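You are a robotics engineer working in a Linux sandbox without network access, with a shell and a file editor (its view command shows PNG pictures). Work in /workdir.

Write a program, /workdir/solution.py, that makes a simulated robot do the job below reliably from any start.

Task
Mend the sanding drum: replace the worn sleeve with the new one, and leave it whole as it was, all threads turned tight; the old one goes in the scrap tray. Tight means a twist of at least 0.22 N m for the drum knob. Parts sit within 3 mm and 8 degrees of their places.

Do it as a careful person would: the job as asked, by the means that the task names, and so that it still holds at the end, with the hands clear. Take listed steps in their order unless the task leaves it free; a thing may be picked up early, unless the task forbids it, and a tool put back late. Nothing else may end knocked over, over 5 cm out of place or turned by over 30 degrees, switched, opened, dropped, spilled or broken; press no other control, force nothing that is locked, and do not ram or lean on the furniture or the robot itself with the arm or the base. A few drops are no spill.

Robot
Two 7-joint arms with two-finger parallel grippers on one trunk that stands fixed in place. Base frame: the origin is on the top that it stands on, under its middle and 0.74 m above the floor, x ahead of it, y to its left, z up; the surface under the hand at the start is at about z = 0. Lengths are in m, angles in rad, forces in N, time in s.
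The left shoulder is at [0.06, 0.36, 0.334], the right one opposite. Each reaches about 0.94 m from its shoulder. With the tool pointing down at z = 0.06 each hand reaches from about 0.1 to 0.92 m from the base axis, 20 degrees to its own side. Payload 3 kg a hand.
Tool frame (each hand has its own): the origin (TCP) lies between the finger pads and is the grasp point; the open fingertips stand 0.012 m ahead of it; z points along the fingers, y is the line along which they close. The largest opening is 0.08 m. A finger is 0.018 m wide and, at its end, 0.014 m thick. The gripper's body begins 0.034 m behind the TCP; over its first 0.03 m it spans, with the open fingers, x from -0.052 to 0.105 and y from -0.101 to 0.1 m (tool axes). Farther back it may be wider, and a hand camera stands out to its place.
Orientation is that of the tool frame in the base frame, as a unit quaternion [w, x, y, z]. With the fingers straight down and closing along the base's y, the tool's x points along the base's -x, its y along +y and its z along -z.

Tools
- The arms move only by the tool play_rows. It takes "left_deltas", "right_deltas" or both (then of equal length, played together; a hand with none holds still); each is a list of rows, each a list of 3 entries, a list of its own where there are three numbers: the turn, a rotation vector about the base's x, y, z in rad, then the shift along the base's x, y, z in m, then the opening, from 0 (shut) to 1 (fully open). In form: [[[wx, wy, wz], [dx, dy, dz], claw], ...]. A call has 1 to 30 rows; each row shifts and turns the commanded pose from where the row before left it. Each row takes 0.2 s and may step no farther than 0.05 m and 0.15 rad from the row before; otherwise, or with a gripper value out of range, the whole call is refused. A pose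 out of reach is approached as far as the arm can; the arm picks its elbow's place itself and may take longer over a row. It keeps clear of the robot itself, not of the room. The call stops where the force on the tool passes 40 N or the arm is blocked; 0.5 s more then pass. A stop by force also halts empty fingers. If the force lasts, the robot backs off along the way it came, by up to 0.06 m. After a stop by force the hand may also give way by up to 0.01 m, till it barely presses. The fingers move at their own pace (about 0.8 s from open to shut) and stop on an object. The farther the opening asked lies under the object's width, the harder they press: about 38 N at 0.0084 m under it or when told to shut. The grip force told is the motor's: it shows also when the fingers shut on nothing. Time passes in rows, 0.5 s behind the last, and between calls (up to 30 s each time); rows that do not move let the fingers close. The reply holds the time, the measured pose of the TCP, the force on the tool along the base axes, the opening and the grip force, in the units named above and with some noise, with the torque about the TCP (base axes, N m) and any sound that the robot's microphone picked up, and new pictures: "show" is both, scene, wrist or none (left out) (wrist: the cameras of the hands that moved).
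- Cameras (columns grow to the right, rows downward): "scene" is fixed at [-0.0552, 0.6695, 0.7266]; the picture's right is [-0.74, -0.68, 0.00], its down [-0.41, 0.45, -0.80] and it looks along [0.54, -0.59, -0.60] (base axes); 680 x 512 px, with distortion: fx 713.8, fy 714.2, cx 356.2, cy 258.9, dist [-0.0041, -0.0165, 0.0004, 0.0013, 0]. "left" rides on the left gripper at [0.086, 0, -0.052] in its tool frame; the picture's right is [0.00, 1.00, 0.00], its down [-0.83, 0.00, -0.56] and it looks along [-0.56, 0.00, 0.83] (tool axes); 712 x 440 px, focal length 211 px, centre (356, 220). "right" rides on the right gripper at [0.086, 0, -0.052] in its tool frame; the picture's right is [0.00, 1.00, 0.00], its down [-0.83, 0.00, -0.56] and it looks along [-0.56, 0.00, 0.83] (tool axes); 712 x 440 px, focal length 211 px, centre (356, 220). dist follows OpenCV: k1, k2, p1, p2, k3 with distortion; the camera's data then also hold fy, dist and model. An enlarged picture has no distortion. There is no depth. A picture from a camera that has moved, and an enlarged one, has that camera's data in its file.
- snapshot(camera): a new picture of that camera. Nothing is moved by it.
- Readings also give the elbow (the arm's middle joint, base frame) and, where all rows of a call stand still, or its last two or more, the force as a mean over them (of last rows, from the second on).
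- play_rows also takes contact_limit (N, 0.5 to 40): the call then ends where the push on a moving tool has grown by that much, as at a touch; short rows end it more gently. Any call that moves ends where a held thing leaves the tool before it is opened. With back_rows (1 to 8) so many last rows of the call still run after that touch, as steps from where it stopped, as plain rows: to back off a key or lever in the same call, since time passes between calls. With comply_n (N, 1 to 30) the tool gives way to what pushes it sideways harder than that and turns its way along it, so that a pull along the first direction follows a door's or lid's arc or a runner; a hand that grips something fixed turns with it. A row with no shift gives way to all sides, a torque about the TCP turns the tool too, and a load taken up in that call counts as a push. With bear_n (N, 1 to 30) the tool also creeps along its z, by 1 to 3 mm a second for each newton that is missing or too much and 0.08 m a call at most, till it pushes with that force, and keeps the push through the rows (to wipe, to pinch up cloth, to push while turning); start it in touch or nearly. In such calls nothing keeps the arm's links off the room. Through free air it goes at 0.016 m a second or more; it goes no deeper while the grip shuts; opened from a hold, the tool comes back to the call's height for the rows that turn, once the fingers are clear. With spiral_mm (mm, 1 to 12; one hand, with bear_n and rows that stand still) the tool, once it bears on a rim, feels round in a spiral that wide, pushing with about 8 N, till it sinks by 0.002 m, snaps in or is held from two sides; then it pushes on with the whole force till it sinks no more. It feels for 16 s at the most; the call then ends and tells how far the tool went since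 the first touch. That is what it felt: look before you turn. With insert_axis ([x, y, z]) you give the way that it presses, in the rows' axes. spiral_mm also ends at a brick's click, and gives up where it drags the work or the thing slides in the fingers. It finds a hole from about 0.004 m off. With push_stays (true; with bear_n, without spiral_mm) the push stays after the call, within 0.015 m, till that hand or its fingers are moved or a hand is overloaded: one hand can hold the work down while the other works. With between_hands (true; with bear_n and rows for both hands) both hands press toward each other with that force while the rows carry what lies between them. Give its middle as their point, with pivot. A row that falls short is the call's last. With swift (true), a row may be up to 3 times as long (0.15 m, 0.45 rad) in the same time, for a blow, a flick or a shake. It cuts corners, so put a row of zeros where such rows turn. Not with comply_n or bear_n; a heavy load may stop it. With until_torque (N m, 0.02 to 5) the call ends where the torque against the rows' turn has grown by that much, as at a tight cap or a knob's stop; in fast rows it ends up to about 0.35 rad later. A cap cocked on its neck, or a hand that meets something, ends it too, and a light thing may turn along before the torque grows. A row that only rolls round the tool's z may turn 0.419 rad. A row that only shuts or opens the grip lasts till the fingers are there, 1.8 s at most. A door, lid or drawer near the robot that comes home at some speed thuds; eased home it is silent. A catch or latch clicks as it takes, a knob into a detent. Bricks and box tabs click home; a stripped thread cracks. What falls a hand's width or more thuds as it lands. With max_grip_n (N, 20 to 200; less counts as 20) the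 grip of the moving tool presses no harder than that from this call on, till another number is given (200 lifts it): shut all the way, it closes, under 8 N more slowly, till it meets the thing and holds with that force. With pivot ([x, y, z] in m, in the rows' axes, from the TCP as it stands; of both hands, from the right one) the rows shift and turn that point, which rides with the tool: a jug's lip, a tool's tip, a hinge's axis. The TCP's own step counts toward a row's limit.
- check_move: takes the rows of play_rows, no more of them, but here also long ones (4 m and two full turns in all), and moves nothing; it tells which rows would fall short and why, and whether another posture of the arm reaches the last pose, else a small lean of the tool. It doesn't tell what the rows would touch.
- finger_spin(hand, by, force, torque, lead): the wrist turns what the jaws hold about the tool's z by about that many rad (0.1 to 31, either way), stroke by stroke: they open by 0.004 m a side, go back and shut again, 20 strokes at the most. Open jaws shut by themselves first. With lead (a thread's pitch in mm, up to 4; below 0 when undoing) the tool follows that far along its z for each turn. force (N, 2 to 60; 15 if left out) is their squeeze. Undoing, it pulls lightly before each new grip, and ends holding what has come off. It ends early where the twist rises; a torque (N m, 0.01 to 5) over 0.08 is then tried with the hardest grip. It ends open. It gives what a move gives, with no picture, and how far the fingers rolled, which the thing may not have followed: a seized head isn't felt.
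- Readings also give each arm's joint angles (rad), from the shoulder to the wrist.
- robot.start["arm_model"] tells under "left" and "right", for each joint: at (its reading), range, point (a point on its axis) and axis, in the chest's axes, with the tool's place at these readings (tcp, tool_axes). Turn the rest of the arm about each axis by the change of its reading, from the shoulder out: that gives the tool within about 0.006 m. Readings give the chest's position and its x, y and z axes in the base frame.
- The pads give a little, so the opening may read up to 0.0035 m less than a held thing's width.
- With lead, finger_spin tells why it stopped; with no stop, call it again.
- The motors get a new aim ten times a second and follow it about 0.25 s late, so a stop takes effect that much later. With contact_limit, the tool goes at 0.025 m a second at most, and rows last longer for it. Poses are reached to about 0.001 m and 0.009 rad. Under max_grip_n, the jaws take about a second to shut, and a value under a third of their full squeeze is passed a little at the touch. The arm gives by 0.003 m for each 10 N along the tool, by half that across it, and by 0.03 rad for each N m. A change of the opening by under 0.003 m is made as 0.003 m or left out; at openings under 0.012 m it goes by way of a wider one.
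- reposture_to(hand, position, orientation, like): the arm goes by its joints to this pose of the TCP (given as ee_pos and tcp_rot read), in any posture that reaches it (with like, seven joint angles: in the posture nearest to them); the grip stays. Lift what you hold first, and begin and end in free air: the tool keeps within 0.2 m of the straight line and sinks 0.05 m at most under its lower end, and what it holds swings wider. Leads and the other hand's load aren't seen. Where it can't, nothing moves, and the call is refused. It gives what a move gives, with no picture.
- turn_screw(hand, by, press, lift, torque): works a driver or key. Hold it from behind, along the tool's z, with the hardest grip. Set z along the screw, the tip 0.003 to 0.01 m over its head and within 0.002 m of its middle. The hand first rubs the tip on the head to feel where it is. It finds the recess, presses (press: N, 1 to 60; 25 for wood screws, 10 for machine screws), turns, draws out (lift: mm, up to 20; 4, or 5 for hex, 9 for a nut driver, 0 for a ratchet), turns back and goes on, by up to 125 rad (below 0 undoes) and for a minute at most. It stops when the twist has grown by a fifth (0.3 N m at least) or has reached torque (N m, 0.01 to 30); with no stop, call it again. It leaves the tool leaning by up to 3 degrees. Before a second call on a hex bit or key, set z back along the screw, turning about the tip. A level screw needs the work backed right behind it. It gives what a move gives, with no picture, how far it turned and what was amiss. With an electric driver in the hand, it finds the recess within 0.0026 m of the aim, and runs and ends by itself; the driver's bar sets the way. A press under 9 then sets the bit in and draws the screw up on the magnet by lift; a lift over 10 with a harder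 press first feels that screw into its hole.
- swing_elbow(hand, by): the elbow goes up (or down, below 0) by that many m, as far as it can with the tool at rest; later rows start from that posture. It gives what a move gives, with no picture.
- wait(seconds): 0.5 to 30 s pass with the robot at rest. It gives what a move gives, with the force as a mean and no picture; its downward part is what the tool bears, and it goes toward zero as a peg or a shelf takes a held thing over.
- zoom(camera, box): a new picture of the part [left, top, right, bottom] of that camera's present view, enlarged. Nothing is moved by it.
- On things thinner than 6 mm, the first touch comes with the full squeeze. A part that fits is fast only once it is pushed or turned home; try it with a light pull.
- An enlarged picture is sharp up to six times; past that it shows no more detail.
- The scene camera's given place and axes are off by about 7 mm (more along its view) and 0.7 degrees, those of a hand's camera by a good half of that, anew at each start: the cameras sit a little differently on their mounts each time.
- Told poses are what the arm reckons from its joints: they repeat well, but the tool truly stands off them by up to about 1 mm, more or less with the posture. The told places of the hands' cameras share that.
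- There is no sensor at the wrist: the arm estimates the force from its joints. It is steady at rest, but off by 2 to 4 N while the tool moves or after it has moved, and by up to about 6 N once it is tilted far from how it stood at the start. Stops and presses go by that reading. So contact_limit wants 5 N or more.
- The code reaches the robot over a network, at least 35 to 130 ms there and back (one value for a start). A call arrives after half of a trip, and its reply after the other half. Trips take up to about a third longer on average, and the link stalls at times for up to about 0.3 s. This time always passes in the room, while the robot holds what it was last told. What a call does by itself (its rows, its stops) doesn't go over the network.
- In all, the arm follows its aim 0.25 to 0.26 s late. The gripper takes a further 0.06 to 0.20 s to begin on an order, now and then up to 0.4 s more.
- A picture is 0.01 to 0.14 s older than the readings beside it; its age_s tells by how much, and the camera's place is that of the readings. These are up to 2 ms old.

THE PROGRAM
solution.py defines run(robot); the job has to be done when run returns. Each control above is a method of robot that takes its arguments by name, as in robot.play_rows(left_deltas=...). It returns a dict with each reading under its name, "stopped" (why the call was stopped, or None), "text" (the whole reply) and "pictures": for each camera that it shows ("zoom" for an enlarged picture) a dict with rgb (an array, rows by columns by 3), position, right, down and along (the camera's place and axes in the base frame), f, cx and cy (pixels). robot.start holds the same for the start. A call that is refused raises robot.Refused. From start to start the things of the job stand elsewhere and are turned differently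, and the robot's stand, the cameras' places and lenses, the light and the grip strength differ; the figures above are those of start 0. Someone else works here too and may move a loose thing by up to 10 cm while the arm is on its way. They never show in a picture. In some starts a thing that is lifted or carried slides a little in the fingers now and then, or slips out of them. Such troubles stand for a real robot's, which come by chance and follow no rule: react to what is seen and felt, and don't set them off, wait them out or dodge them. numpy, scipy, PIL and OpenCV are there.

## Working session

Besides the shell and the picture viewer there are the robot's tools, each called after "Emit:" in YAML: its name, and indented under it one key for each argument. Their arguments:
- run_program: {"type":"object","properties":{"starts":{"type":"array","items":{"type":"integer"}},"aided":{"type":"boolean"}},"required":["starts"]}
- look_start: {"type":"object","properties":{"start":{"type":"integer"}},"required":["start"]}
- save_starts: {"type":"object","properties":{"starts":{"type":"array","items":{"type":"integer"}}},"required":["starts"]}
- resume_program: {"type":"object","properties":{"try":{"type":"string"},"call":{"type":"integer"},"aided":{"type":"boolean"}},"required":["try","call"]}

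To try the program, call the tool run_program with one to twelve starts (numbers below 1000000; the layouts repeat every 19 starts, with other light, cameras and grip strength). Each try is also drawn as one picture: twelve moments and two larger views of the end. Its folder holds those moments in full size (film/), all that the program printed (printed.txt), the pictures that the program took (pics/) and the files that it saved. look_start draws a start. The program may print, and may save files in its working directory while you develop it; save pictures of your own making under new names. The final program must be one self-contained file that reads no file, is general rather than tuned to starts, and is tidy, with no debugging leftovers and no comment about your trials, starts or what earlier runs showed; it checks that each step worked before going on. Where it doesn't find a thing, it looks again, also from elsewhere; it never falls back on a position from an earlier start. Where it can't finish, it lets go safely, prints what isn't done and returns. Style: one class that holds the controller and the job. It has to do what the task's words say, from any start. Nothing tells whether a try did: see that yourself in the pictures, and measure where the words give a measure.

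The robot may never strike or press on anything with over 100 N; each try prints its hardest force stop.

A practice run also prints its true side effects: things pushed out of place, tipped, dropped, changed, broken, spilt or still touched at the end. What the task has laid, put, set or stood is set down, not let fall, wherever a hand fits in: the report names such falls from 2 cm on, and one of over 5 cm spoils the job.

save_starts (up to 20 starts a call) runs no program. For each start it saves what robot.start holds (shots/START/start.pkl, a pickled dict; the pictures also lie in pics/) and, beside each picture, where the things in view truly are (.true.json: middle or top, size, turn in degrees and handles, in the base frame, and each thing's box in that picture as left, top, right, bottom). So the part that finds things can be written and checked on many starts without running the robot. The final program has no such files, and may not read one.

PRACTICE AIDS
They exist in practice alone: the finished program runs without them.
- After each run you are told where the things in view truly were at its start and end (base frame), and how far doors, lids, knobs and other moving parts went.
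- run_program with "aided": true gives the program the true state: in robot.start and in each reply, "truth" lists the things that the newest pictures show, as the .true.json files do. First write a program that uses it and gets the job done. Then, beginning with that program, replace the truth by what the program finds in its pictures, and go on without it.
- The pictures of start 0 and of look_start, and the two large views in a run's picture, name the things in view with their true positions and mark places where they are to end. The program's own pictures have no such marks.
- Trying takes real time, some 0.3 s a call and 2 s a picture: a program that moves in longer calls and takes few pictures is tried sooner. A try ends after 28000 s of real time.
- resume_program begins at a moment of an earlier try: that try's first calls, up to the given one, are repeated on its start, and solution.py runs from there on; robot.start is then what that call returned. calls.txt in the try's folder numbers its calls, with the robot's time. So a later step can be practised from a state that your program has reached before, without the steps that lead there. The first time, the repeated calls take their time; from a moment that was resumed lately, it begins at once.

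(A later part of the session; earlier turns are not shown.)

```bash
cd /workdir; sed -n 481,760p dev/main.py
```

```text
            key = np.dstack([at, 8 * (along ** 2).real, 8 * (along ** 2).imag])
            gap, index = view.edges.query(key, distance_upper_bound=3 * reach)
            normal = np.dstack([-along.imag, along.real])
            miss = np.sum((view.edges.data[index % view.edges.n, :2] - at) * normal, axis=2)
            return np.exp(-0.5 * (gap / reach) ** 2), miss, normal

        def best(steps, weight, count):
            return steps[np.argsort(0.004 * np.sum(steps ** 2, axis=1) - weight.mean(axis=1))[:count]]

        steps = self.random.normal(size=(1500, 6)) * np.linspace(0, 1.3, 1500)[:, None]
        points, tangents = visible(steps[:1])
        few = 1 + len(points) // 50
        steps = best(steps, match(steps, points[::few], tangents[::few], 7)[0], 30)
        for reach, count in zip((10, 7, 7, 5, 4, 3, 3, 2.5, 2.5, 2.5), (30, 30, 20, 12, 8, 4, 2, 1, 1, 1)):
            weight, miss, normal = match(steps, points, tangents, reach)
            at = pixels(steps, points)
            slope = np.dstack([np.sum((pixels(steps + 0.01 * e, points) - at) * normal, axis=2) / 0.01 for e in np.eye(6)])
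            weighted = np.swapaxes(slope * weight[..., None], 1, 2)
            pull = weighted @ miss[..., None] - 10 * steps[..., None]
            steps = steps + np.linalg.solve(weighted @ slope + 10 * np.eye(6), pull)[..., 0]
            steps = best(steps, match(steps, points, tangents, reach)[0], count)
            if count <= 4:
                points, tangents = visible(steps[:1])
        area = np.zeros(view.rgb.shape[:2], np.uint8)
        cv2.fillConvexPoly(area, cv2.convexHull(pixels(steps, points)[0].astype(np.int32)), 1)
        own_colour = np.sum(self.coloured(name, view) * area) > PARTS[name].hue * area.sum()
        return match(steps, points, tangents, 2.5)[0].mean() * own_colour, posed(steps)[0]

    def sight(self, name, guesses, shift=0.004, lean=0.05):
        """Zoom in on where the part is guessed to be; its pose, or None if it isn't there."""
        view = self.close_up(guesses[0][:3, 3], self.size(name) + 0.004 + 3 * shift)
        if view is None:
            return None
        fits = [self.fit(view, name, guess, shift, lean) for guess in guesses]
        for wider in (1, 2):
            score, pose = max(fits, key=lambda entry: entry[0])
            if score < 0.7:
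                fits.append(self.fit(view, name, pose if wider == 1 else guesses[0], 0.004 * wider, 0.1))
        score, pose = max(fits, key=lambda entry: entry[0])
        return pose if score > 0.5 else None

    # ------------------------------------------------------------------ the map of the table

    def on_map(self, view, image, height):
        """The image as it falls on a level plane; NaN where the view doesn't reach."""
        u, v = np.moveaxis(self.project(view, MAP + Z * height).astype(np.float32), -1, 0)
        return cv2.remap(image.astype(np.float32), u, v, cv2.INTER_NEAREST, borderValue=(np.nan,) * 3)

    def printed(self, view):
        """Map cells at which the view shows the leaflet, whose pictures are not the things themselves."""
        if LEAFLET not in self.fixtures:
            return np.zeros(MAP.shape[:2], bool)
        to_face = np.linalg.inv(self.leaflet_face())
        eye, cells = apply(to_face, view.eye), apply(to_face, MAP)
        hit = eye + (cells - eye) * eye[1] / np.maximum(eye[1] - cells[..., 1:2], 1e-6)
        return (cells[..., 1] < 0) & (np.abs(hit[..., 0]) < 0.225) & (hit[..., 2] < 0.32)

    @staticmethod
    def contrast(marks, length, width, heading, band=0.016):
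        """For each map cell: how much fuller of marks a rectangle's border is there than the band round it."""
        count = int((np.hypot(length, width) / 2 + band) / CELL)
        span = np.arange(-count, count + 1) * CELL
        x, y = np.meshgrid(span, span, indexing='ij')
        local = (x + 1j * y) * np.exp(-1j * heading)
        along, across = np.abs(local.real) - length / 2, np.abs(local.imag) - width / 2
        out = np.maximum(along, across)
        border, ring = (out <= 0) & (out > -1.5 * band), (out > 0) & (out <= band)
        ends, sides = ring & (along > across), ring & (along <= across)
        kernel = border / border.sum() - 0.3 * ends / ends.sum() - 0.7 * sides / sides.sum()
        return cv2.filter2D(marks, -1, kernel, borderType=cv2.BORDER_REPLICATE)

    def map_fixtures(self, views, names=FIXTURES):
        """Note where each fixture is that the views show well; tells which ones those were."""
        seen = []
        for name in names:
            length, width, height = FIXTURES[name]
            layers = np.array([self.on_map(view, self.coloured(name, view), 0.75 * height) for view in views])
            if name != LEAFLET:
                layers[[self.printed(view) for view in views] & np.isfinite(layers)] = 0
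            marks = (np.nansum(layers, axis=0) + 0.005) / (np.isfinite(layers).sum(axis=0) + 0.01)
            near = np.linalg.norm(MAP - self.fixtures[name][:3, 3], axis=2) < 0.16 if name in self.fixtures else 1
            found = []
            for heading in np.radians(np.arange(60, 121, 3) if name == LEAFLET else np.arange(0, 180, 5)):
                score = self.contrast(marks, length, width, heading) * near
                cell = np.unravel_index(score.argmax(), score.shape)
                found.append((score[cell], frame(MAP[cell], turn(Z * heading))))
            score, pose = max(found, key=lambda entry: entry[0])
            if score > (0.6 if name in self.fixtures else 0.4):
                self.fixtures[name] = pose
                seen.append(name)
        return seen

    def blobs(self, name, view):
        """The likeliest places of a loose part in the view."""
        marks = self.coloured(name, view).astype(np.float32)
        if name == WORN:
            light = self.tint(view.rgb, blur=0.5)[..., 2].copy()
            rough = cv2.blur(np.abs(light - cv2.medianBlur(light, 5)), (5, 5))
            marks *= np.clip(rough / 0.04, 0, 1) ** 2
        marks = np.nan_to_num(self.on_map(view, marks, 0.02)) * ~self.printed(view)
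        score = self.contrast(marks, 0.04, 0.04, 0, band=0.03)
        weights = marks / np.linalg.norm(MAP - view.eye, axis=2) ** 3 + 1e-9
        for _ in range(3):
            if score.max() < 0.15:
                return
            point = MAP[np.unravel_index(score.argmax(), score.shape)]
            for _ in range(3):
                near = np.linalg.norm(MAP - point, axis=2) < 1.6 * self.size(name)
                point = np.average(MAP[near], axis=0, weights=weights[near])
                score[near] = 0
            yield point + Z * 0.02

    def resting_poses(self, name, eye, point):
        """The ways a part can lie on the table where the line of sight through the point meets it."""
        poses = []
        for lie, _ in PARTS[name].rests:
            for rotation in headings(10 if np.sin(lie) > 0.1 else 1) @ turn(Y * lie):
                height = self.foot(name, rotation) + 0.004
                poses.append(frame(eye + (point - eye) * (height - eye[2]) / (point[2] - eye[2]), rotation))
        return poses

    # ------------------------------------------------------------------ finding parts

    @staticmethod
    def on_drum(pose):
        return pose[2, 3] > 0.075

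    def note(self, name, pose):
        """Remember where a part is. What sits on the drum moves together."""
        if name != KNOB and pose[2, 2] < 0:
            pose = pose @ frame(0 * Z, DOWN)
        if tilt(pose) < 0.07:
            pose = frame(pose[:3, 3], righting(pose[:3, 2]) @ pose[:3, :3])
        self.parts[name] = raised(pose, max(0, self.foot(name, pose) - pose[2, 3]))
        if self.on_drum(pose) and tilt(pose) < 0.07:
            self.parts.setdefault(SPINDLE, frame(Z * PARTS[SPINDLE].seat))
            for other in filter(self.on_drum, self.parts.values()):
                other[:2, 3] = pose[:2, 3]

    def see(self, name):
        """Look at a part where it is thought to be, and return its pose."""
        pose = self.sight(name, [self.parts[name]])
        if pose is None:
            self.search(name)
            raise RuntimeError(f'the {name} was not where it was expected')
        self.note(name, pose)
        return self.parts[name]

    def search_drum(self, name, heading):
        """Look whether the part sits on the drum, wherever that now stands."""
        self.go_look(self.fixtures[BASE][:3, 3], [0.02, 0, 0.27], heading)
        self.map_fixtures([self.picture()], [BASE])
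        seat = raised(self.fixtures[BASE], PARTS[name].seat)
        self.go_look(self.fixtures[BASE][:3, 3] + Z * STUD_TOP, [0.06 if self.held else 0.02, 0, 0.1], heading)
        return self.sight(name, [seat, raised(seat, 0.008)], shift=0.008, lean=0.08)

    def search_table(self, name, target, heading):
        """Look whether the part lies anywhere in view from over the target."""
        self.go_look(np.array([*target, 0]), [-0.03, 0, 0.26], heading)
        view = self.picture()
        self.map_fixtures([view], [BASE, TRAY, BOARD])
        for point in self.blobs(name, view):
            pose = self.sight(name, self.resting_poses(name, view.eye, point), shift=0.008, lean=0.15)
            if pose is not None and pose[2, 3] - self.foot(name, pose) < 0.025:
                return pose
        return None

    def search(self, name):
        """Look for a part from one place after another, beginning near the hand."""
        expected = self.parts.pop(name, None)
        here, drum = self.tool()[:2, 3], self.fixtures[BASE][:2, 3]
        looks = [partial(self.search_drum, name, heading) for heading in (0, 1.3, -1.3)]
        if PARTS[name].rests:
            places = [(here, 0), (here, 1.5), (here, -1.5), (drum + [0.1, 0.3], 0.5), (drum + [0.1, -0.3], -0.5),
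                      (drum - [0.15, 0], 2.2), (drum - [0.15, 0], -2.2)]
            table = [partial(self.search_table, name, *place) for place in places]
            first = 0 if expected is not None and self.on_drum(expected) else 1
            looks = table[:first] + looks[:1] + table[first:3] + looks[1:] + table[3:]
        for look in looks:
            try:
                pose = look()
            except (RuntimeError, self.robot.Refused):
                continue
            if pose is not None:
                return self.note(name, pose)
        raise RuntimeError(f'the {name} is nowhere to be seen')

    def calibrate(self):
        """Find how the working hand's camera truly sits, from the bearings of the mounted knob."""
        hand, face = self.hand, Z * PARTS[KNOB].prisms[0][3]
        top = np.r_[self.parts[KNOB][:2, 3], PARTS[KNOB].seat] + face
        bearing = np.angle((top[:2] - self.shoulder(hand)) @ [1, 1j])
        self.mount[hand] = np.eye(4)
        to_tool, seen = [], []
        for heading, offset in ((-1.3, (0.08, 0, 0.09)), (-1.3, (0, 0, 0.045)), (0, (0.05, 0.07, 0.08)),
                                (0, (0.08, 0, 0.05)), (1.3, (0.05, -0.07, 0.08)), (1.3, (0, 0, 0.045))):
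            self.go_look(top, offset, bearing + heading)
            pose = self.sight(KNOB, [self.parts[KNOB]], shift=0.006)
            if pose is None:
                raise RuntimeError('the knob went out of sight')
            to_tool.append(np.linalg.inv(self.tool()))
            seen.append(apply(to_tool[-1] @ pose, face))
        to_tool, seen, eye = np.array(to_tool), np.array(seen), self.camera[hand].eye

        def mount(values):
            return frame(eye + values[:3], turn(values[3:6])) @ frame(-eye)

        def misses(values):
            rays = unit(seen - eye) @ mount(values)[:3, :3].T
            aside = np.cross(rays, apply(to_tool, top + np.r_[values[6:], 0]) - eye - values[:3])
            return np.r_[aside.ravel() / 0.0002, values[:3] / 0.005, values[3:6] / 0.008]

        result = least_squares(misses, np.zeros(8), x_scale=0.001)
        if np.abs(result.fun).max() > 6:
            raise RuntimeError('the views of the knob do not agree')
        self.mount[hand] = mount(result.x)
        self.see(KNOB)

    # ------------------------------------------------------------------ planning

    def grasps(self, name, leans):
        """Tool poses that take the part across its axis, and the part's pose in each with the grasped end up."""
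        pose = self.parts[name]
        lying, by_hub = abs(pose[2, 2]) < 0.6, name == KNOB and tilt(pose) > 2
        if abs(pose[2, 2]) < 0.995:
            rolls = turn(np.outer((0, -0.25, 0.25) if lying else [0], pose[:3, 2]))
            turns = np.vstack(rolls[:, None] @ headings(2, np.arctan2(pose[1, 2], pose[0, 2])))
        else:
            turns = headings(6 if name == KNOB and not by_hub else 24, yaw(pose))
        rotations = attitudes(turns, leans)
        tools, holds = [], []
        for end in [pose] if name == KNOB else [pose, pose @ frame(0 * Z, DOWN)]:
            ahead = rotations[by_hub | (rotations[:, :, 2] @ end[:3, 2] < 0.2)]
            point = apply(end, Z * (-0.008 if by_hub else PARTS[name].grasp))
            tools.append(frame(point + Z * 0.005 * lying, ahead))
            holds.append(np.linalg.inv(tools[-1]) @ end)
        return np.vstack(tools), np.vstack(holds)

    def spots(self, hand, place):
        """Points to set a part down on, and a price for each."""
        drum = self.fixtures[BASE][:3, 3]
        if place == DRUM:
            return self.parts[SPINDLE][None, :3, 3] * (X + Y), np.zeros(1)
        if place == TRAY:
            points = apply(self.fixtures[TRAY], grid((-0.025, 0, 0.025), (-0.012, 0, 0.012), [TRAY_FLOOR]))
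            prices = np.zeros(len(points))
        else:
            points = grid(np.arange(0.15, 0.56, 0.03), drum[1] + np.arange(-0.42, 0.43, 0.03), [0])
            reach = np.linalg.norm(points[:, :2] - self.shoulder(hand), axis=1)
            points = points[~self.in_tray(points) & (reach > 0.34) & (reach < 0.72)]
            prices = 3 * np.linalg.norm(points - drum, axis=1)
        room = self.gaps(hand, points + Z * 0.015).min(axis=0)
        prices += 3 * np.exp((0.03 - room) / 0.03) + BARRED * (room < 0.03)
        best = np.argsort(prices)[:12]
        return points[best], prices[best]

    def entry(self, name, place):
        """Height from which a part is lowered to its place."""
        return STUD_TOP + 0.008 + self.foot(name, np.eye(3)) - PARTS[name].seat if place == DRUM else 0.03

    def placement(self, hand, name, hold, goal, limit=BARRED):
        """The cheapest way to set down a part so held: at its goal, or else nearer upright on the table."""
        best = SimpleNamespace(cost=limit, place=None)
        upright = righting(DOWN @ hold[:3, 2]) @ DOWN @ hold[:3, :3]
        for place in dict.fromkeys([goal, TABLE]):
            if place == DRUM and name != KNOB and hold[2, 2] > -0.8:
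                continue
            spots, spot_prices = self.spots(hand, place)
            lies = np.unique(np.outer(PARTS[name].rests, [-1, 1])) if place != DRUM else [0]
            for lie in sorted(lies, key=abs):
                rotation = turn(Y * lie) @ upright
                ends = next(rest for rest, most in PARTS[name].rests if abs(lie) <= most)
                price = 10 * (place != goal) + 6 * ends * (place == TABLE) + 9 * abs(abs(lie) - ends)
                if price + spot_prices.min() < best.cost:
                    height = PARTS[name].seat if place == DRUM else self.foot(name, rotation)
                    poses = frame((spots + Z * height)[:, None], headings(16) @ rotation).reshape(-1, 4, 4)
                    costs = self.rate_descent(hand, poses @ np.linalg.inv(hold), max(HOVER, self.entry(name, place)))[0]
                    costs += price + np.repeat(spot_prices, 16)
                    if costs.min() < best.cost:
                        best = SimpleNamespace(cost=costs.min(), place=place, pose=poses[costs.argmin()])
```

```bash
cd /workdir; sed -n 761,1007p dev/main.py; cat dev/tail.py
```

```text
        return best

    def plan_carry(self, name, goal):
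        """The hand and grasp that suit both taking the part and setting it down."""
        tools, holds = self.grasps(name, np.arange(-1, 1.01, 0.1))
        skew = np.pi - tilt(holds)
        best = SimpleNamespace(cost=BARRED, hand=None)
        for hand in sorted(SIDE, key=lambda side: side != self.hand):
            costs = self.rate_descent(hand, tools, HOVER + 0.04 * self.on_drum(self.parts[name]))[0]
            costs += 1.5 * (skew > 0.05) + skew * (8 if name == DISC else 1) + 0.6 * (hand != self.hand)
            tried = set()
            for index in np.argsort(costs):
                kind = tuple(holds[index, :3, 2].round(2))
                if costs[index] < best.cost and kind not in tried:
                    tried.add(kind)
                    way = self.placement(hand, name, holds[index], goal, best.cost - costs[index])
                    if way.place:
                        best = SimpleNamespace(cost=costs[index] + way.cost, hand=hand, grasp=tools[index])
        if best.hand is None:
            raise RuntimeError(f'there is no way to take the {name}')
        return best.hand, best.grasp

    def plan_spin(self, way):
        """The hand and grasp that leave the wrist most room to turn the knob that way."""
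        tools = self.grasps(KNOB, [0])[0]
        options = []
        for hand in SIDE:
            costs, joints = self.rate_descent(hand, tools, HOVER)
            wrist = np.mean(self.arms[hand]['range'][6]) + 1.55 * way * SIDE[hand]
            costs += np.abs(joints[:, 6] - wrist) + 5 * np.maximum(joints[:, 3] - 2.7, 0) + 0.8 * (hand != self.hand)
            options.append((costs.min(), hand, tools[costs.argmin()]))
        cost, hand, grasp = min(options, key=lambda option: option[0])
        if cost >= BARRED:
            raise RuntimeError('there is no way to reach the knob')
        return hand, grasp

    # ------------------------------------------------------------------ handling

    def take(self, name, hand, grasp):
        """Go down round the part, looking at it over and at the grasp, and shut the fingers."""
        self.use(hand)
        self.grip(OPENING)
        self.travel(raised(grasp, HOVER))
        for _ in range(2):
            before = self.parts[name].copy()
            after = self.see(name)
            swing = np.arctan2(*(after[:3, :3] @ before[:3, :3].T)[1::-1, 0])
            grasp = frame(after[:3, 3], turn(Z * swing)) @ frame(-before[:3, 3]) @ grasp
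            above = raised(grasp, self.tool()[2, 3] - grasp[2, 3])
            if above[2, 3] - grasp[2, 3] > 0.02:
                self.move(above)
            self.settle(grasp, touch=7)
            if np.linalg.norm(self.tool()[:3, 3] - grasp[:3, 3]) > 0.004:
                raise RuntimeError(f'something is in the way to the {name}')
        self.grip(0, max_grip_n=PARTS[name].squeeze)
        if not 0.014 < self.width() < 0.048:
            self.grip(OPENING)
            raise RuntimeError(f'the fingers missed the {name}')
        self.held, self.hold = name, np.linalg.inv(self.tool()) @ self.parts.pop(name)

    def look_at_hold(self):
        """See how the part now sits in the fingers."""
        pose = self.sight(self.held, [self.tool() @ self.hold], shift=0.003, lean=0.08)
        if pose is not None:
            self.hold = np.linalg.inv(self.tool()) @ pose

    def look_at_place(self, name, place):
        """See where the drum or the tray stands now."""
        if place == TRAY:
            for heading in (None, 0, 1.3, -1.3):
                self.go_look(self.fixtures[TRAY][:3, 3], [0.03, 0, 0.25], heading)
                if self.map_fixtures([self.picture()], [TRAY]):
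                    return
            raise RuntimeError('the tray is not to be seen')
        if place == DRUM:
            top = DISC if name == KNOB else SPINDLE
            if top not in self.parts:
                self.search(top)
            self.go_look(self.parts[top][:3, 3] * (X + Y) + Z * STUD_TOP, [0.08, 0, 0.095])
            self.see(top)

    def lower(self, name, place, height):
        """Lower the held part by touch until its middle is at that height."""
        on_thread = name == KNOB and place == DRUM
        leeway = 0.0125 if on_thread else 0.0025 if place == DRUM else 0.005

        def short():
            return (self.tool() @ self.hold)[2, 3] - height

        touched = self.move(raised(self.tool(), -short() - 0.006), touch=9 if place == DRUM else 6)
        if place == DRUM and touched and short() > leeway:
            self.play([(0 * Z, 0 * Z)] * 3, bear_n=10, spiral_mm=4, insert_axis=[0, 0, -1])
            if short() > leeway:
                touched = self.move(raised(self.tool(), -short() - 0.006), touch=12)
        if not touched or short() > leeway:
            raise RuntimeError(f'the {name} did not come to rest on the {place}')

    def release(self):
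        """Open, go up and see where the part was left."""
        name, self.held = self.held, None
        self.parts[name] = self.tool() @ self.hold
        self.grip(OPENING)
        self.move(raised(self.tool(), HOVER))
        self.see(name)

    def put(self, goal):
        """Set the held part down at its goal, or on the table for a better grasp."""
        name = self.held
        way = self.placement(self.hand, name, self.hold, goal)
        if way.place in (DRUM, TRAY):
            self.look_at_place(name, way.place)
            way = self.placement(self.hand, name, self.hold, way.place)
        if way.place is None:
            raise RuntimeError(f'there is no way to set the {name} down')
        above = raised(way.pose, self.entry(name, way.place))
        self.travel(above @ np.linalg.inv(self.hold))
        self.look_at_hold()
        now = self.tool() @ self.hold
        rotation = righting(now[:3, 2]) @ now[:3, :3] if tilt(above) < 0.01 else now[:3, :3]
        self.settle(frame(above[:3, 3], rotation) @ np.linalg.inv(self.hold))
        self.lower(name, way.place, way.pose[2, 3])
        self.release()
        self.setbacks += way.place != goal and tilt(self.parts[name]) > 1

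    def spin_knob(self, way):
        """Take the knob and turn it a run of strokes on (1) or off (-1); tells why the run stopped."""
        self.take(KNOB, *self.plan_spin(way))
        options = {'force': 15, 'torque': TIGHT} if way > 0 else {'force': 40}
        stopped = self.call('finger_spin', hand=self.hand, by=31 * way, lead=PITCH_MM * way, **options)['stopped'] or ''
        if 'still held' not in stopped:
            self.release()
        return stopped

    # ------------------------------------------------------------------ the job

    def in_tray(self, points):
        local = np.abs(apply(np.linalg.inv(self.fixtures[TRAY]), points))
        return np.all(local[..., :2] < np.divide(FIXTURES[TRAY][:2], 2), axis=-1)

    def arrived(self, name, goal):
        pose = self.parts[name]
        if goal == DRUM:
            leeway = 0.016 if name == KNOB else 0.003
            return tilt(pose) < 0.1 and -0.003 < pose[2, 3] - PARTS[name].seat < leeway
        if goal == TRAY:
            return self.in_tray(apply(pose, self.rims(name) * 0.8)).all() and pose[2, 3] - self.foot(name, pose) < 0.01
        return not self.on_drum(pose)

    def survey(self, hand):
        """Map the table with this hand's camera, find the drum and calibrate the camera on it."""
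        self.use(hand)
        views = []
        for y in (0.04, -0.08, -0.2):
            self.travel(frame([0.27, SIDE[hand] * y, 0.27] + self.random.normal(0, 0.004 * self.setbacks, 3) * (X + Y), DOWN))
            views.append(self.picture())
        ahead = (np.abs(MAP[..., 0] - 0.3) < 0.2) & (np.abs(MAP[..., 1]) < 0.5)
        self.wood[hand] = np.nanmedian([self.on_map(view, self.tint(view.rgb), 0)[ahead] for view in views], axis=(0, 1))
        self.map_fixtures(views)
        if BASE not in self.fixtures or TRAY not in self.fixtures:
            raise RuntimeError('the drum or the tray is not to be seen')
        for name in (KNOB, DISC, WORN, SPINDLE):
            self.parts[name] = raised(self.fixtures[BASE], PARTS[name].seat)
        self.search(KNOB)
        self.calibrate()
        return True

    def find(self, name):
        if name not in self.parts:
            self.search(name)
        return True

    def bring(self, name, goal):
        """Do the next thing that gets the part to its goal; tells whether it is there."""
        if not self.held:
            self.find(name)
            if self.arrived(name, goal):
                return True
            if name == KNOB and self.on_drum(self.parts[name]):
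                self.spin_knob(-1)
            else:
                self.take(name, *self.plan_carry(name, goal))
        if self.held:
            self.put(goal)
        return False

    def tighten(self):
        """Screw the knob on; it is done when it takes the full twist and sits down on the disc."""
        if not self.bring(KNOB, DRUM) or 'torque asked' not in self.spin_knob(1):
            return False
        if self.parts[KNOB][2, 3] - PARTS[KNOB].seat > 0.003:
            self.spin_knob(-1)
            raise RuntimeError('the knob went tight before it was down')
        return True

    def check_scrap(self):
        """See that the worn sleeve is still in the tray."""
        if not self.held and WORN in self.parts:
            self.look_at_place(WORN, TRAY)
            self.go_look(self.parts[WORN][:3, 3], [0, 0, 0.14])
            self.see(WORN)
        return self.bring(WORN, TRAY)

    def clear_hands(self):
        """Set down what is still held and take the hand out of the way."""
        if self.held and self.setbacks < 3:
            self.put(TABLE)
        elif self.held:
            self.move(raised(self.tool(), -self.tool()[2, 3]), touch=6)
            self.release()
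        self.rest()
        return True

    def persist(self, step):
        """Repeat a step until it tells that it is done; tells whether it got there."""
        self.setbacks = 0
        for _ in range(ROUNDS):
            try:
                if step():
                    return True
            except (RuntimeError, self.robot.Refused) as error:
                self.setbacks += 1
                print('Setback:', error)
        return False

    def mend(self):
        steps = [
            ('survey the table with the left hand', partial(self.survey, 'left')),
            ('survey the table with the right hand', partial(self.survey, 'right')),
            ('find the new sleeve', partial(self.find, NEW)),
            ('take off the knob', partial(self.bring, KNOB, TABLE)),
            ('take off the clamp disc', partial(self.bring, DISC, TABLE)),
            ('put the worn sleeve in the scrap tray', partial(self.bring, WORN, TRAY)),
            ('fit the new sleeve', partial(self.bring, NEW, DRUM)),
            ('fit the clamp disc', partial(self.bring, DISC, DRUM)),
            ('screw the knob tight', self.tighten),
            ('check the scrap tray', self.check_scrap),
        ]
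        while steps and self.persist(steps[0][1]):
            steps.pop(0)
        undone = [title for title, _ in steps]
        if not self.persist(self.clear_hands):
            undone.append('take the hands clear')
        print('Not done: ' + '; '.join(undone) if undone else 'The drum is mended.')


def run(robot):
    DrumMender(robot).mend()


# ---- development harness
import time as _time, pickle as _pickle, traceback as _tb
class Dev(DrumMender):
    def __init__(s, robot):
        s.log=open('log.txt','w'); s.truth={}; s.k=0; s.t0=_time.time()
        if 'arm_model' not in robot.start: raise SystemExit('no model')
        super().__init__(robot)
    def w(s,*a): s.log.write(f"{s.now['t']:.0f} "+' '.join(str(x) for x in a)+'\n'); s.log.flush()
    def call(s,control,**a):
        try: r=super().call(control,**a)
        except s.robot.Refused as e: s.w('REFUSED',control,str(e)[:200],a if control!='play_rows' else ''); raise
        for t in r.get('truth',[]) or []:
            if 'centre' in t: s.truth[t['name']]=t
        if control not in('zoom','snapshot'):
            h=s.hand; extra=[l[:110] for l in r['text'].split('\n') if not l.startswith(('left_','right_','chest','t:','truth','head pan')) and 'joints allow' not in l]
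            o={k:v for k,v in a.items() if k in('contact_limit','spiral_mm','by','max_grip_n')}
            s.w('  c',control[:6],h[0],o or '',np.round(s.now[h+'_ee_pos'],4).tolist(),'w',s.width(),'F',s.now[h+'_force'],'q',np.round(s.now[h+'_joint angles'],2).tolist(),extra or '')
        return r
    def fit(s,view,name,guess,shift,lean):
        r=super().fit(view,name,guess,shift,lean); s.view=view
        if r[0]>=s.best[0]: s.best=r
        return r
    def sight(s,name,guesses,shift=0.004,lean=0.05):
        s.best=(-1,None); s.view=None; p=super().sight(name,guesses,shift,lean); s.k+=1; sc,q=s.best
        t=s.truth.get({KNOB:'drum knob',SPINDLE:'sanding drum'}.get(name,name)); e=''
        if t and q is not None: e=f"err {(s.tool()[:3,:3].T@((q[:3,3]-t['centre'])*([1,1,0] if name==SPINDLE else 1))*1000).round(1)} truetilt {t['tilt']}"
        s.w('sight',s.k,name,'held' if s.held==name else '',len(guesses),f'{sc:.2f}','FAIL' if p is None else '',None if q is None else (q[:3,3].round(4).tolist(),round(float(np.degrees(tilt(q))),1)),'d',None if q is None else ((q[:3,3]-guesses[0][:3,3])*1000).round(1),e)
        if s.view is not None:
            im=np.clip(s.view.rgb[...,::-1],0,255).astype(np.uint8).copy()
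            if sc<0.62 or len(guesses)>2: _pickle.dump(dict(rgb=cv2.imencode('.png',im)[1],lens=s.view.lens,eye=s.view.eye,name=name,guesses=guesses,wood=s.wood[s.hand],truth=t,shift=shift,lean=lean),open(f's{s.k:03d}.pkl','wb'))
            P,_=s.outline(name,apply(np.linalg.inv(q),s.view.eye))
            for u in s.project(s.view,apply(q,P)): cv2.circle(im,tuple(np.clip(u,-99,999).round().astype(int).tolist()),1,(0,255,0),-1)
            cv2.putText(im,f'{s.k} {name} {sc:.2f}',(4,16),0,0.55,(0,255,255),1); cv2.imwrite(f's{s.k:03d}.jpg',im)
        return p
    def map_fixtures(s,views,names=FIXTURES):
        r=super().map_fixtures(views,names); s.w('map',[(n,s.fixtures[n][:2,3].round(3).tolist(),int(np.degrees(yaw(s.fixtures[n])))) for n in r],'missed',[n for n in names if n not in r]); return r
    def calibrate(s):
        super().calibrate(); m=s.mount[s.hand]; s.w('cal',s.hand,((apply(m,s.camera[s.hand].eye)-s.camera[s.hand].eye)*1000).round(1),(angles(m[:3,:3])*1000).round(1))
    def take(s,name,hand,grasp):
        s.w('TAKE',name,hand,grasp[:3,3].round(3),'lean',round(float(np.pi-tilt(grasp)),2),'yaw',round(float(yaw(grasp)),2)); super().take(name,hand,grasp)
    def lower(s,name,place,height):
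        s.w('LOWER',name,place,(s.tool()@s.hold)[:3,3].round(4),'hold',(s.hold[:3,3]*1000).round(1),s.hold[:3,2].round(2))
        try: super().lower(name,place,height)
        finally: s.w('lowered short',round(((s.tool()@s.hold)[2,3]-height)*1000,1))
    def persist(s,step):
        def wrapped():
            try: return step()
            except Exception as e: s.w('SETBACK',repr(e)[:150]); raise
        s.w('STEP',getattr(step,'func',step).__name__,getattr(step,'args',''),f'real {_time.time()-s.t0:.0f}'); return super().persist(wrapped)
def run(robot):
    Dev(robot).mend()
```

```bash
cd /workdir; cat dev/main.py dev/tail.py > solution.py; python -c "import ast;ast.parse(open('solution.py').read())"
```

```text
(no output)
```

Emit:
run_program:
  starts: [0]
  aided: true

```text
start 0: the program ran to its end; ended at 785 s after 389 calls; force stops 0; side effects: none; picture: runs/017_start0/film.png
truly, at the start (base frame, m): sanding drum middle [0.337, 0.106, 0.075], turned -105.0 degrees; new sleeve middle [0.43, 0.374, 0.047], turned -113.0 degrees; clamp disc middle [0.337, 0.106, 0.132], turned -105.0 degrees; drum knob middle [0.337, 0.106, 0.154], turned -105.0 degrees; worn sleeve middle [0.337, 0.106, 0.09], turned -105.0 degrees; scrap tray top [0.329, -0.14, 0.004], turned 90.0 degrees; spares board middle [0.343, 0.373, 0.012], turned -116.0 degrees; leaflet middle [0.571, -0.002, 0.133], turned -98.0 degrees; scrap tray middle [0.329, -0.14, 0.018], turned -90.0 degrees
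truly, at the end (base frame, m): sanding drum middle [0.336, 0.104, 0.075], turned -105.0 degrees; new sleeve middle [0.336, 0.104, 0.09], turned -1.0 degrees; clamp disc middle [0.336, 0.105, 0.132], turned -158.0 degrees; drum knob middle [0.336, 0.104, 0.154], turned -151.0 degrees; worn sleeve middle [0.329, -0.139, 0.042], turned -112.0 degrees; scrap tray top [0.329, -0.14, 0.004], turned 90.0 degrees; spares board middle [0.343, 0.373, 0.012], turned -116.0 degrees
The drum is mended.
```

```bash
cd /workdir; ls runs/017_start0 | head -8; grep -v '  c ' runs/017_start0/log.txt | cut -c1-190
```

```text
calls.txt
film
film.png
log.txt
pics
printed.txt
s001.jpg
s002.jpg
0 STEP survey ('left',) real 0
22 map [('leaflet', [0.496, 0.0], 81), ('drum base', [0.332, 0.108], 75), ('scrap tray', [0.328, -0.14], 89), ('spares board', [0.34, 0.38], 65)] missed []
28 map [('drum base', [0.324, 0.104], 80)] missed []
31 sight 1 knob  2 0.80  ([0.3318, 0.1055, 0.1598], 0.6) d [7.8 1.5 5.3] err [ 5.2 -0.5 -5.8] truetilt 0
37 sight 2 knob  1 0.92  ([0.338, 0.1116, 0.1621], 0.6) d [6.1 6.1 2.3] err [ 5.4 -1.8 -8.1] truetilt 0
42 sight 3 knob  1 0.79  ([0.3385, 0.1122, 0.1611], 1.1) d [6.7 6.7 1.3] err [ 6.1 -1.6 -7.1] truetilt 0
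47 sight 4 knob  1 0.79  ([0.3319, 0.1093, 0.1604], 0.7) d [0.  3.8 0.6] err [ 6.  -1.  -6.4] truetilt 0
50 sight 5 knob  1 0.92  ([0.3318, 0.1093, 0.161], 0.5) d [0.  3.7 1.2] err [ 6.  -1.1 -7. ] truetilt 0
54 sight 6 knob  1 0.83  ([0.3315, 0.1052, 0.1609], 0.9) d [-0.3 -0.3  1.1] err [ 5.5 -0.6 -6.9] truetilt 0
59 sight 7 knob  1 0.79  ([0.3326, 0.1027, 0.1607], 0.2) d [ 0.8 -2.8  0.9] err [ 5.5 -0.5 -6.7] truetilt 0
59 sight 8 knob  1 0.81  ([0.3366, 0.1065, 0.1541], 0.1) d [ 4.8  1.  -5.7] err [ 0.1  0.6 -0.1] truetilt 0
59 cal left [-5.2  1.2  6.5] [-0.4 -2.1  2.2]
59 STEP survey ('right',) real 27
87 map [('drum base', [0.332, 0.108], 75), ('scrap tray', [0.328, -0.144], 89), ('spares board', [0.336, 0.376], 65)] missed ['leaflet']
90 map [('drum base', [0.328, 0.108], 75)] missed []
92 sight 9 knob  2 0.83  ([0.3326, 0.1055, 0.1557], 1.1) d [ 4.6 -2.5  1.2] err [ 4.4 -0.5 -1.7] truetilt 0
95 sight 10 knob  1 0.93  ([0.3324, 0.1066, 0.1577], 0.3) d [-0.1  1.1  2. ] err [ 4.6 -0.6 -3.7] truetilt 0
98 sight 11 knob  1 0.81  ([0.3328, 0.1066, 0.1567], 0.9) d [0.3 1.1 1. ] err [ 4.2 -0.4 -2.7] truetilt 0
104 sight 12 knob  1 0.84  ([0.334, 0.1018, 0.1579], 1.4) d [ 1.4 -3.7  2.2] err [ 5.2  0.5 -3.9] truetilt 0
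106 sight 13 knob  1 0.94  ([0.3342, 0.1023, 0.1579], 0.3) d [ 1.7 -3.2  2.2] err [ 4.6  0.5 -3.9] truetilt 0
111 sight 14 knob  1 0.80  ([0.3389, 0.1023, 0.1572], 2.0) d [ 6.4 -3.2  1.4] err [ 4.   1.2 -3.2] truetilt 0
114 sight 15 knob  1 0.81  ([0.3386, 0.1018, 0.1571], 1.7) d [ 6.1 -3.7  1.4] err [ 4.1  1.8 -3.1] truetilt 0
114 sight 16 knob  1 0.82  ([0.3365, 0.1048, 0.1544], 1.5) d [ 3.9 -0.7 -1.3] err [ 0.5  1.2 -0.4] truetilt 0
114 cal right [-3.  -0.   3.4] [ 1.6 -7.   1.9]
114 STEP find ('new sleeve',) real 53
121 map [('drum base', [0.332, 0.104], 75), ('scrap tray', [0.332, -0.148], 89), ('spares board', [0.34, 0.372], 65)] missed []
121 sight 17 new sleeve  11 0.94  ([0.4296, 0.3745, 0.0469], 0.2) d [5.4 6.  4.9] err [0.4 0.5 0.1] truetilt 0
121 STEP bring ('knob', 'table') real 59
121 TAKE knob right [0.336 0.105 0.166] lean 0.0 yaw 0.27
129 sight 18 knob  1 0.81  ([0.3362, 0.1054, 0.1539], 0.8) d [-0.3  0.7 -0.5] err [ 0.9 -0.4  0.1] truetilt 0
136 sight 19 knob  1 0.75  ([0.3361, 0.1049, 0.1542], 0.7) d [-0.1 -0.5  0.2] err [ 1.2 -0.8 -0.2] truetilt 0
213 sight 20 knob  1 0.80  ([0.3359, 0.1045, 0.1579], 0.9) d [-0.9 -0.2  0.5] err [-0.2 -1.2  0.1] truetilt 0
213 TAKE knob right [0.336 0.104 0.169] lean 0.0 yaw -0.23
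227 sight 21 knob  1 0.80  ([0.336, 0.1044, 0.1576], 0.7) d [ 0.  -0.1 -0.2] err [ 0.9 -0.8  0.4] truetilt 0
234 sight 22 knob  1 0.76  ([0.3357, 0.1039, 0.158], 0.7) d [-0.2 -0.5  0.4] err [ 1.  -1.4 -0. ] truetilt 0
310 sight 23 knob  1 0.81  ([0.335, 0.1043, 0.1614], 0.9) d [-0.7  0.6 -0. ] err [ 0.5 -0.9 -0.4] truetilt 0
310 TAKE knob right [0.335 0.104 0.173] lean 0.0 yaw 0.79
322 sight 24 knob  1 0.78  ([0.3361, 0.1036, 0.1607], 0.8) d [ 1.1 -0.7 -0.7] err [ 0.2 -0.4  0.3] truetilt 0
330 sight 25 knob  1 0.75  ([0.3357, 0.1035, 0.1616], 0.3) d [-0.4 -0.1  0.9] err [ 0.6 -0.2 -0.6] truetilt 0
353 sight 26 knob held 1 0.77  ([0.2097, 0.194, 0.0482], 0.8) d [-0.7 -0.6 -0.3] err [ 0.5  0.9 -0.2] truetilt 0
357 LOWER knob table [0.2095 0.1931 0.0479] hold [-0.1  1.  11.3] [-0.01  0.   -1.  ]
359 lowered short 0.3
362 sight 27 knob  1 0.83  ([0.2088, 0.195, 0.0182], 1.3) d [-0.4  0.6 -0.5] err [0.6 0.9 0.7] truetilt 0
362 STEP bring ('clamp disc', 'table') real 182
362 TAKE clamp disc right [0.336 0.103 0.141] lean 0.0 yaw 0.79
369 sight 28 clamp disc  1 0.85  ([0.3353, 0.1031, 0.133], 2.3) d [-0.4 -0.4  1. ] err [ 1.2 -0.2 -1. ] truetilt 0
376 sight 29 clamp disc  1 0.80  ([0.3359, 0.1035, 0.1321], 1.3) d [ 0.6  0.4 -0.9] err [ 0.4 -0.3 -0.1] truetilt 0
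386 sight 30 clamp disc held 1 0.80  ([0.4509, 0.2237, 0.0333], 1.0) d [ 0.5 -1.1 -0.8] err [ 0.1 -0.3  0.7] truetilt 0
390 LOWER clamp disc table [0.45   0.2235 0.0334] hold [-0.6 -1.  10.6] [ 0.02  0.01 -1.  ]
392 lowered short -0.7
395 sight 31 clamp disc  1 0.88  ([0.4491, 0.2248, 0.0044], 0.7) d [-0.9  0.5  1.1] err [ 0.9 -0.2 -0.4] truetilt 0
395 STEP bring ('worn sleeve', 'scrap tray') real 199
395 TAKE worn sleeve right [0.336 0.103 0.121] lean 0.3 yaw -2.62
409 sight 32 worn sleeve  1 0.86  ([0.3355, 0.1032, 0.0891], 0.5) d [-0.4 -0.3 -0.9] err [-0.5  0.4  1.1] truetilt 0
416 sight 33 worn sleeve  1 0.80  ([0.3354, 0.1036, 0.0897], 0.8) d [-0.1  0.4  0.6] err [-0.6 -0.   0.5] truetilt 0
429 map [('scrap tray', [0.328, -0.14], 89)] missed []
432 sight 34 worn sleeve held 1 0.84  ([0.3288, -0.1414, 0.0714], 1.1) d [ 0.2 -0.7  0.5] err [-1.  -0.1  1. ] truetilt 1
436 LOWER worn sleeve scrap tray [ 0.3281 -0.1395  0.0722] hold [ 8.2  0.2 29. ] [-0.31 -0.   -0.95]
439 lowered short 0.4
441 sight 35 worn sleeve  1 0.88  ([0.3287, -0.1398, 0.0416], 0.2) d [ 0.3 -0.  -0.8] err [-0.4  0.6  0.6] truetilt 0
441 STEP bring ('new sleeve', 'drum') real 226
441 TAKE new sleeve right [0.43  0.375 0.078] lean 0.3 yaw 1.57
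454 sight 36 new sleeve  1 0.90  ([0.4293, 0.3732, 0.0463], 0.3) d [-0.3 -1.3 -0.5] err [1.  0.7 0.4] truetilt 0
462 sight 37 new sleeve  1 0.89  ([0.4294, 0.3737, 0.0468], 0.5) d [0.1 0.5 0.5] err [0.3 0.6 0.1] truetilt 0
474 sight 38 spindle  1 0.91  ([0.3356, 0.1032, 0.0995], 0.1) d [ 0.2 -0.4 -0.5] err [0.8 0.4 0. ] truetilt 0
480 sight 39 new sleeve held 1 0.82  ([0.3337, 0.1012, 0.1959], 0.8) d [-1.5 -1.9 -0.6] err [-1.4  0.2  0.5] truetilt 1
484 LOWER new sleeve drum [0.3361 0.1026 0.1965] hold [ 6.8  0.3 30. ] [-0.3  -0.01 -0.96]
496 lowered short -0.6
499 sight 40 new sleeve  1 0.89  ([0.3355, 0.1031, 0.0898], 0.5) d [1.1 0.  0.4] err [-0.7  0.7  0.4] truetilt 0
499 STEP bring ('clamp disc', 'drum') real 259
499 TAKE clamp disc right [0.449 0.225 0.014] lean 0.0 yaw -0.26
511 sight 41 clamp disc  1 0.89  ([0.4489, 0.2247, 0.0039], 0.7) d [-0.2 -0.  -0.5] err [ 1.  -0.5  0.1] truetilt 0
518 sight 42 clamp disc  1 0.87  ([0.4497, 0.2248, 0.0037], 1.1) d [ 0.8  0.1 -0.3] err [ 0.2 -0.2  0.3] truetilt 0
529 sight 43 spindle  1 0.88  ([0.3358, 0.1035, 0.1009], 0.2) d [0.3 0.5 1.4] err [ 0.1 -0.5  0. ] truetilt 0
532 sight 44 clamp disc held 1 0.75  ([0.3358, 0.1027, 0.1587], 0.7) d [ 0.4 -1.1 -3.6] err [-0.3 -1.3  0.3] truetilt 0
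536 LOWER clamp disc drum [0.3357 0.1043 0.1619] hold [-0.5 -0.8 12.6] [-0.02  0.   -1.  ]
540 lowered short -0.9
543 sight 45 clamp disc  1 0.84  ([0.3353, 0.1039, 0.132], 0.4) d [-0.7  0.3  0.9] err [ 0.2 -1.2 -0. ] truetilt 0
543 STEP tighten  real 281
543 TAKE knob right [0.209 0.195 0.03 ] lean 0.0 yaw 2.35
551 sight 46 knob  1 0.82  ([0.2091, 0.1951, 0.0186], 1.5) d [0.3 0.1 0.1] err [0.8 0.6 0.4] truetilt 0
558 sight 47 knob  1 0.77  ([0.2089, 0.1951, 0.0185], 1.0) d [-0.2  0.  -0.1] err [0.6 0.7 0.5] truetilt 0
568 sight 48 clamp disc  1 0.92  ([0.3356, 0.1042, 0.1333], 1.1) d [0.3 0.3 1.3] err [ 0.3  0.9 -1.3] truetilt 0
572 sight 49 knob held 1 0.74  ([0.335, 0.1036, 0.1761], 0.8) d [ 0.2 -0.5  0.3] err [-0.3  0.2 -0.1] truetilt 1
574 LOWER knob drum [0.3358 0.1043 0.1768] hold [-0.6 -0.2 11. ] [-0.01  0.01 -1.  ]
576 lowered short 7.6
579 sight 50 knob  1 0.83  ([0.3358, 0.1039, 0.1618], 1.3) d [-0.2 -0.2 -0.3] err [-0.2 -0.1  0.2] truetilt 0
579 TAKE knob right [0.336 0.104 0.173] lean 0.0 yaw 2.87
584 sight 51 knob  1 0.82  ([0.3356, 0.1034, 0.1617], 1.6) d [-0.2 -0.5 -0.1] err [-0.2  0.7  0.3] truetilt 0
591 sight 52 knob  1 0.76  ([0.3361, 0.1034, 0.1617], 0.7) d [ 0.5  0.  -0. ] err [0.3 0.6 0.3] truetilt 0
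666 sight 53 knob  1 0.81  ([0.3356, 0.1034, 0.1576], 1.1) d [-0.5 -1.1  0.2] err [-0.2 -0.7  0.4] truetilt 0
666 TAKE knob right [0.336 0.103 0.169] lean 0.0 yaw -2.89
674 sight 54 knob  1 0.82  ([0.3359, 0.1038, 0.1581], 1.4) d [0.2 0.3 0.4] err [-0.2  0.2 -0.1] truetilt 0
682 sight 55 knob  1 0.76  ([0.3358, 0.1035, 0.1581], 0.6) d [-0.1 -0.2  0. ] err [-0.4  0.4 -0.1] truetilt 0
766 sight 56 knob  1 0.79  ([0.3355, 0.1038, 0.1536], 0.8) d [ 0.5  0.1 -0.1] err [0.5 0.1 0.4] truetilt 0
766 STEP check_scrap  real 391
772 map [('scrap tray', [0.332, -0.14], 89)] missed []
776 sight 57 worn sleeve  1 0.92  ([0.3287, -0.1397, 0.0424], 0.2) d [0.1 0.1 0.8] err [ 0.7 -0.5 -0.3] truetilt 0
776 STEP clear_hands  real 395
```

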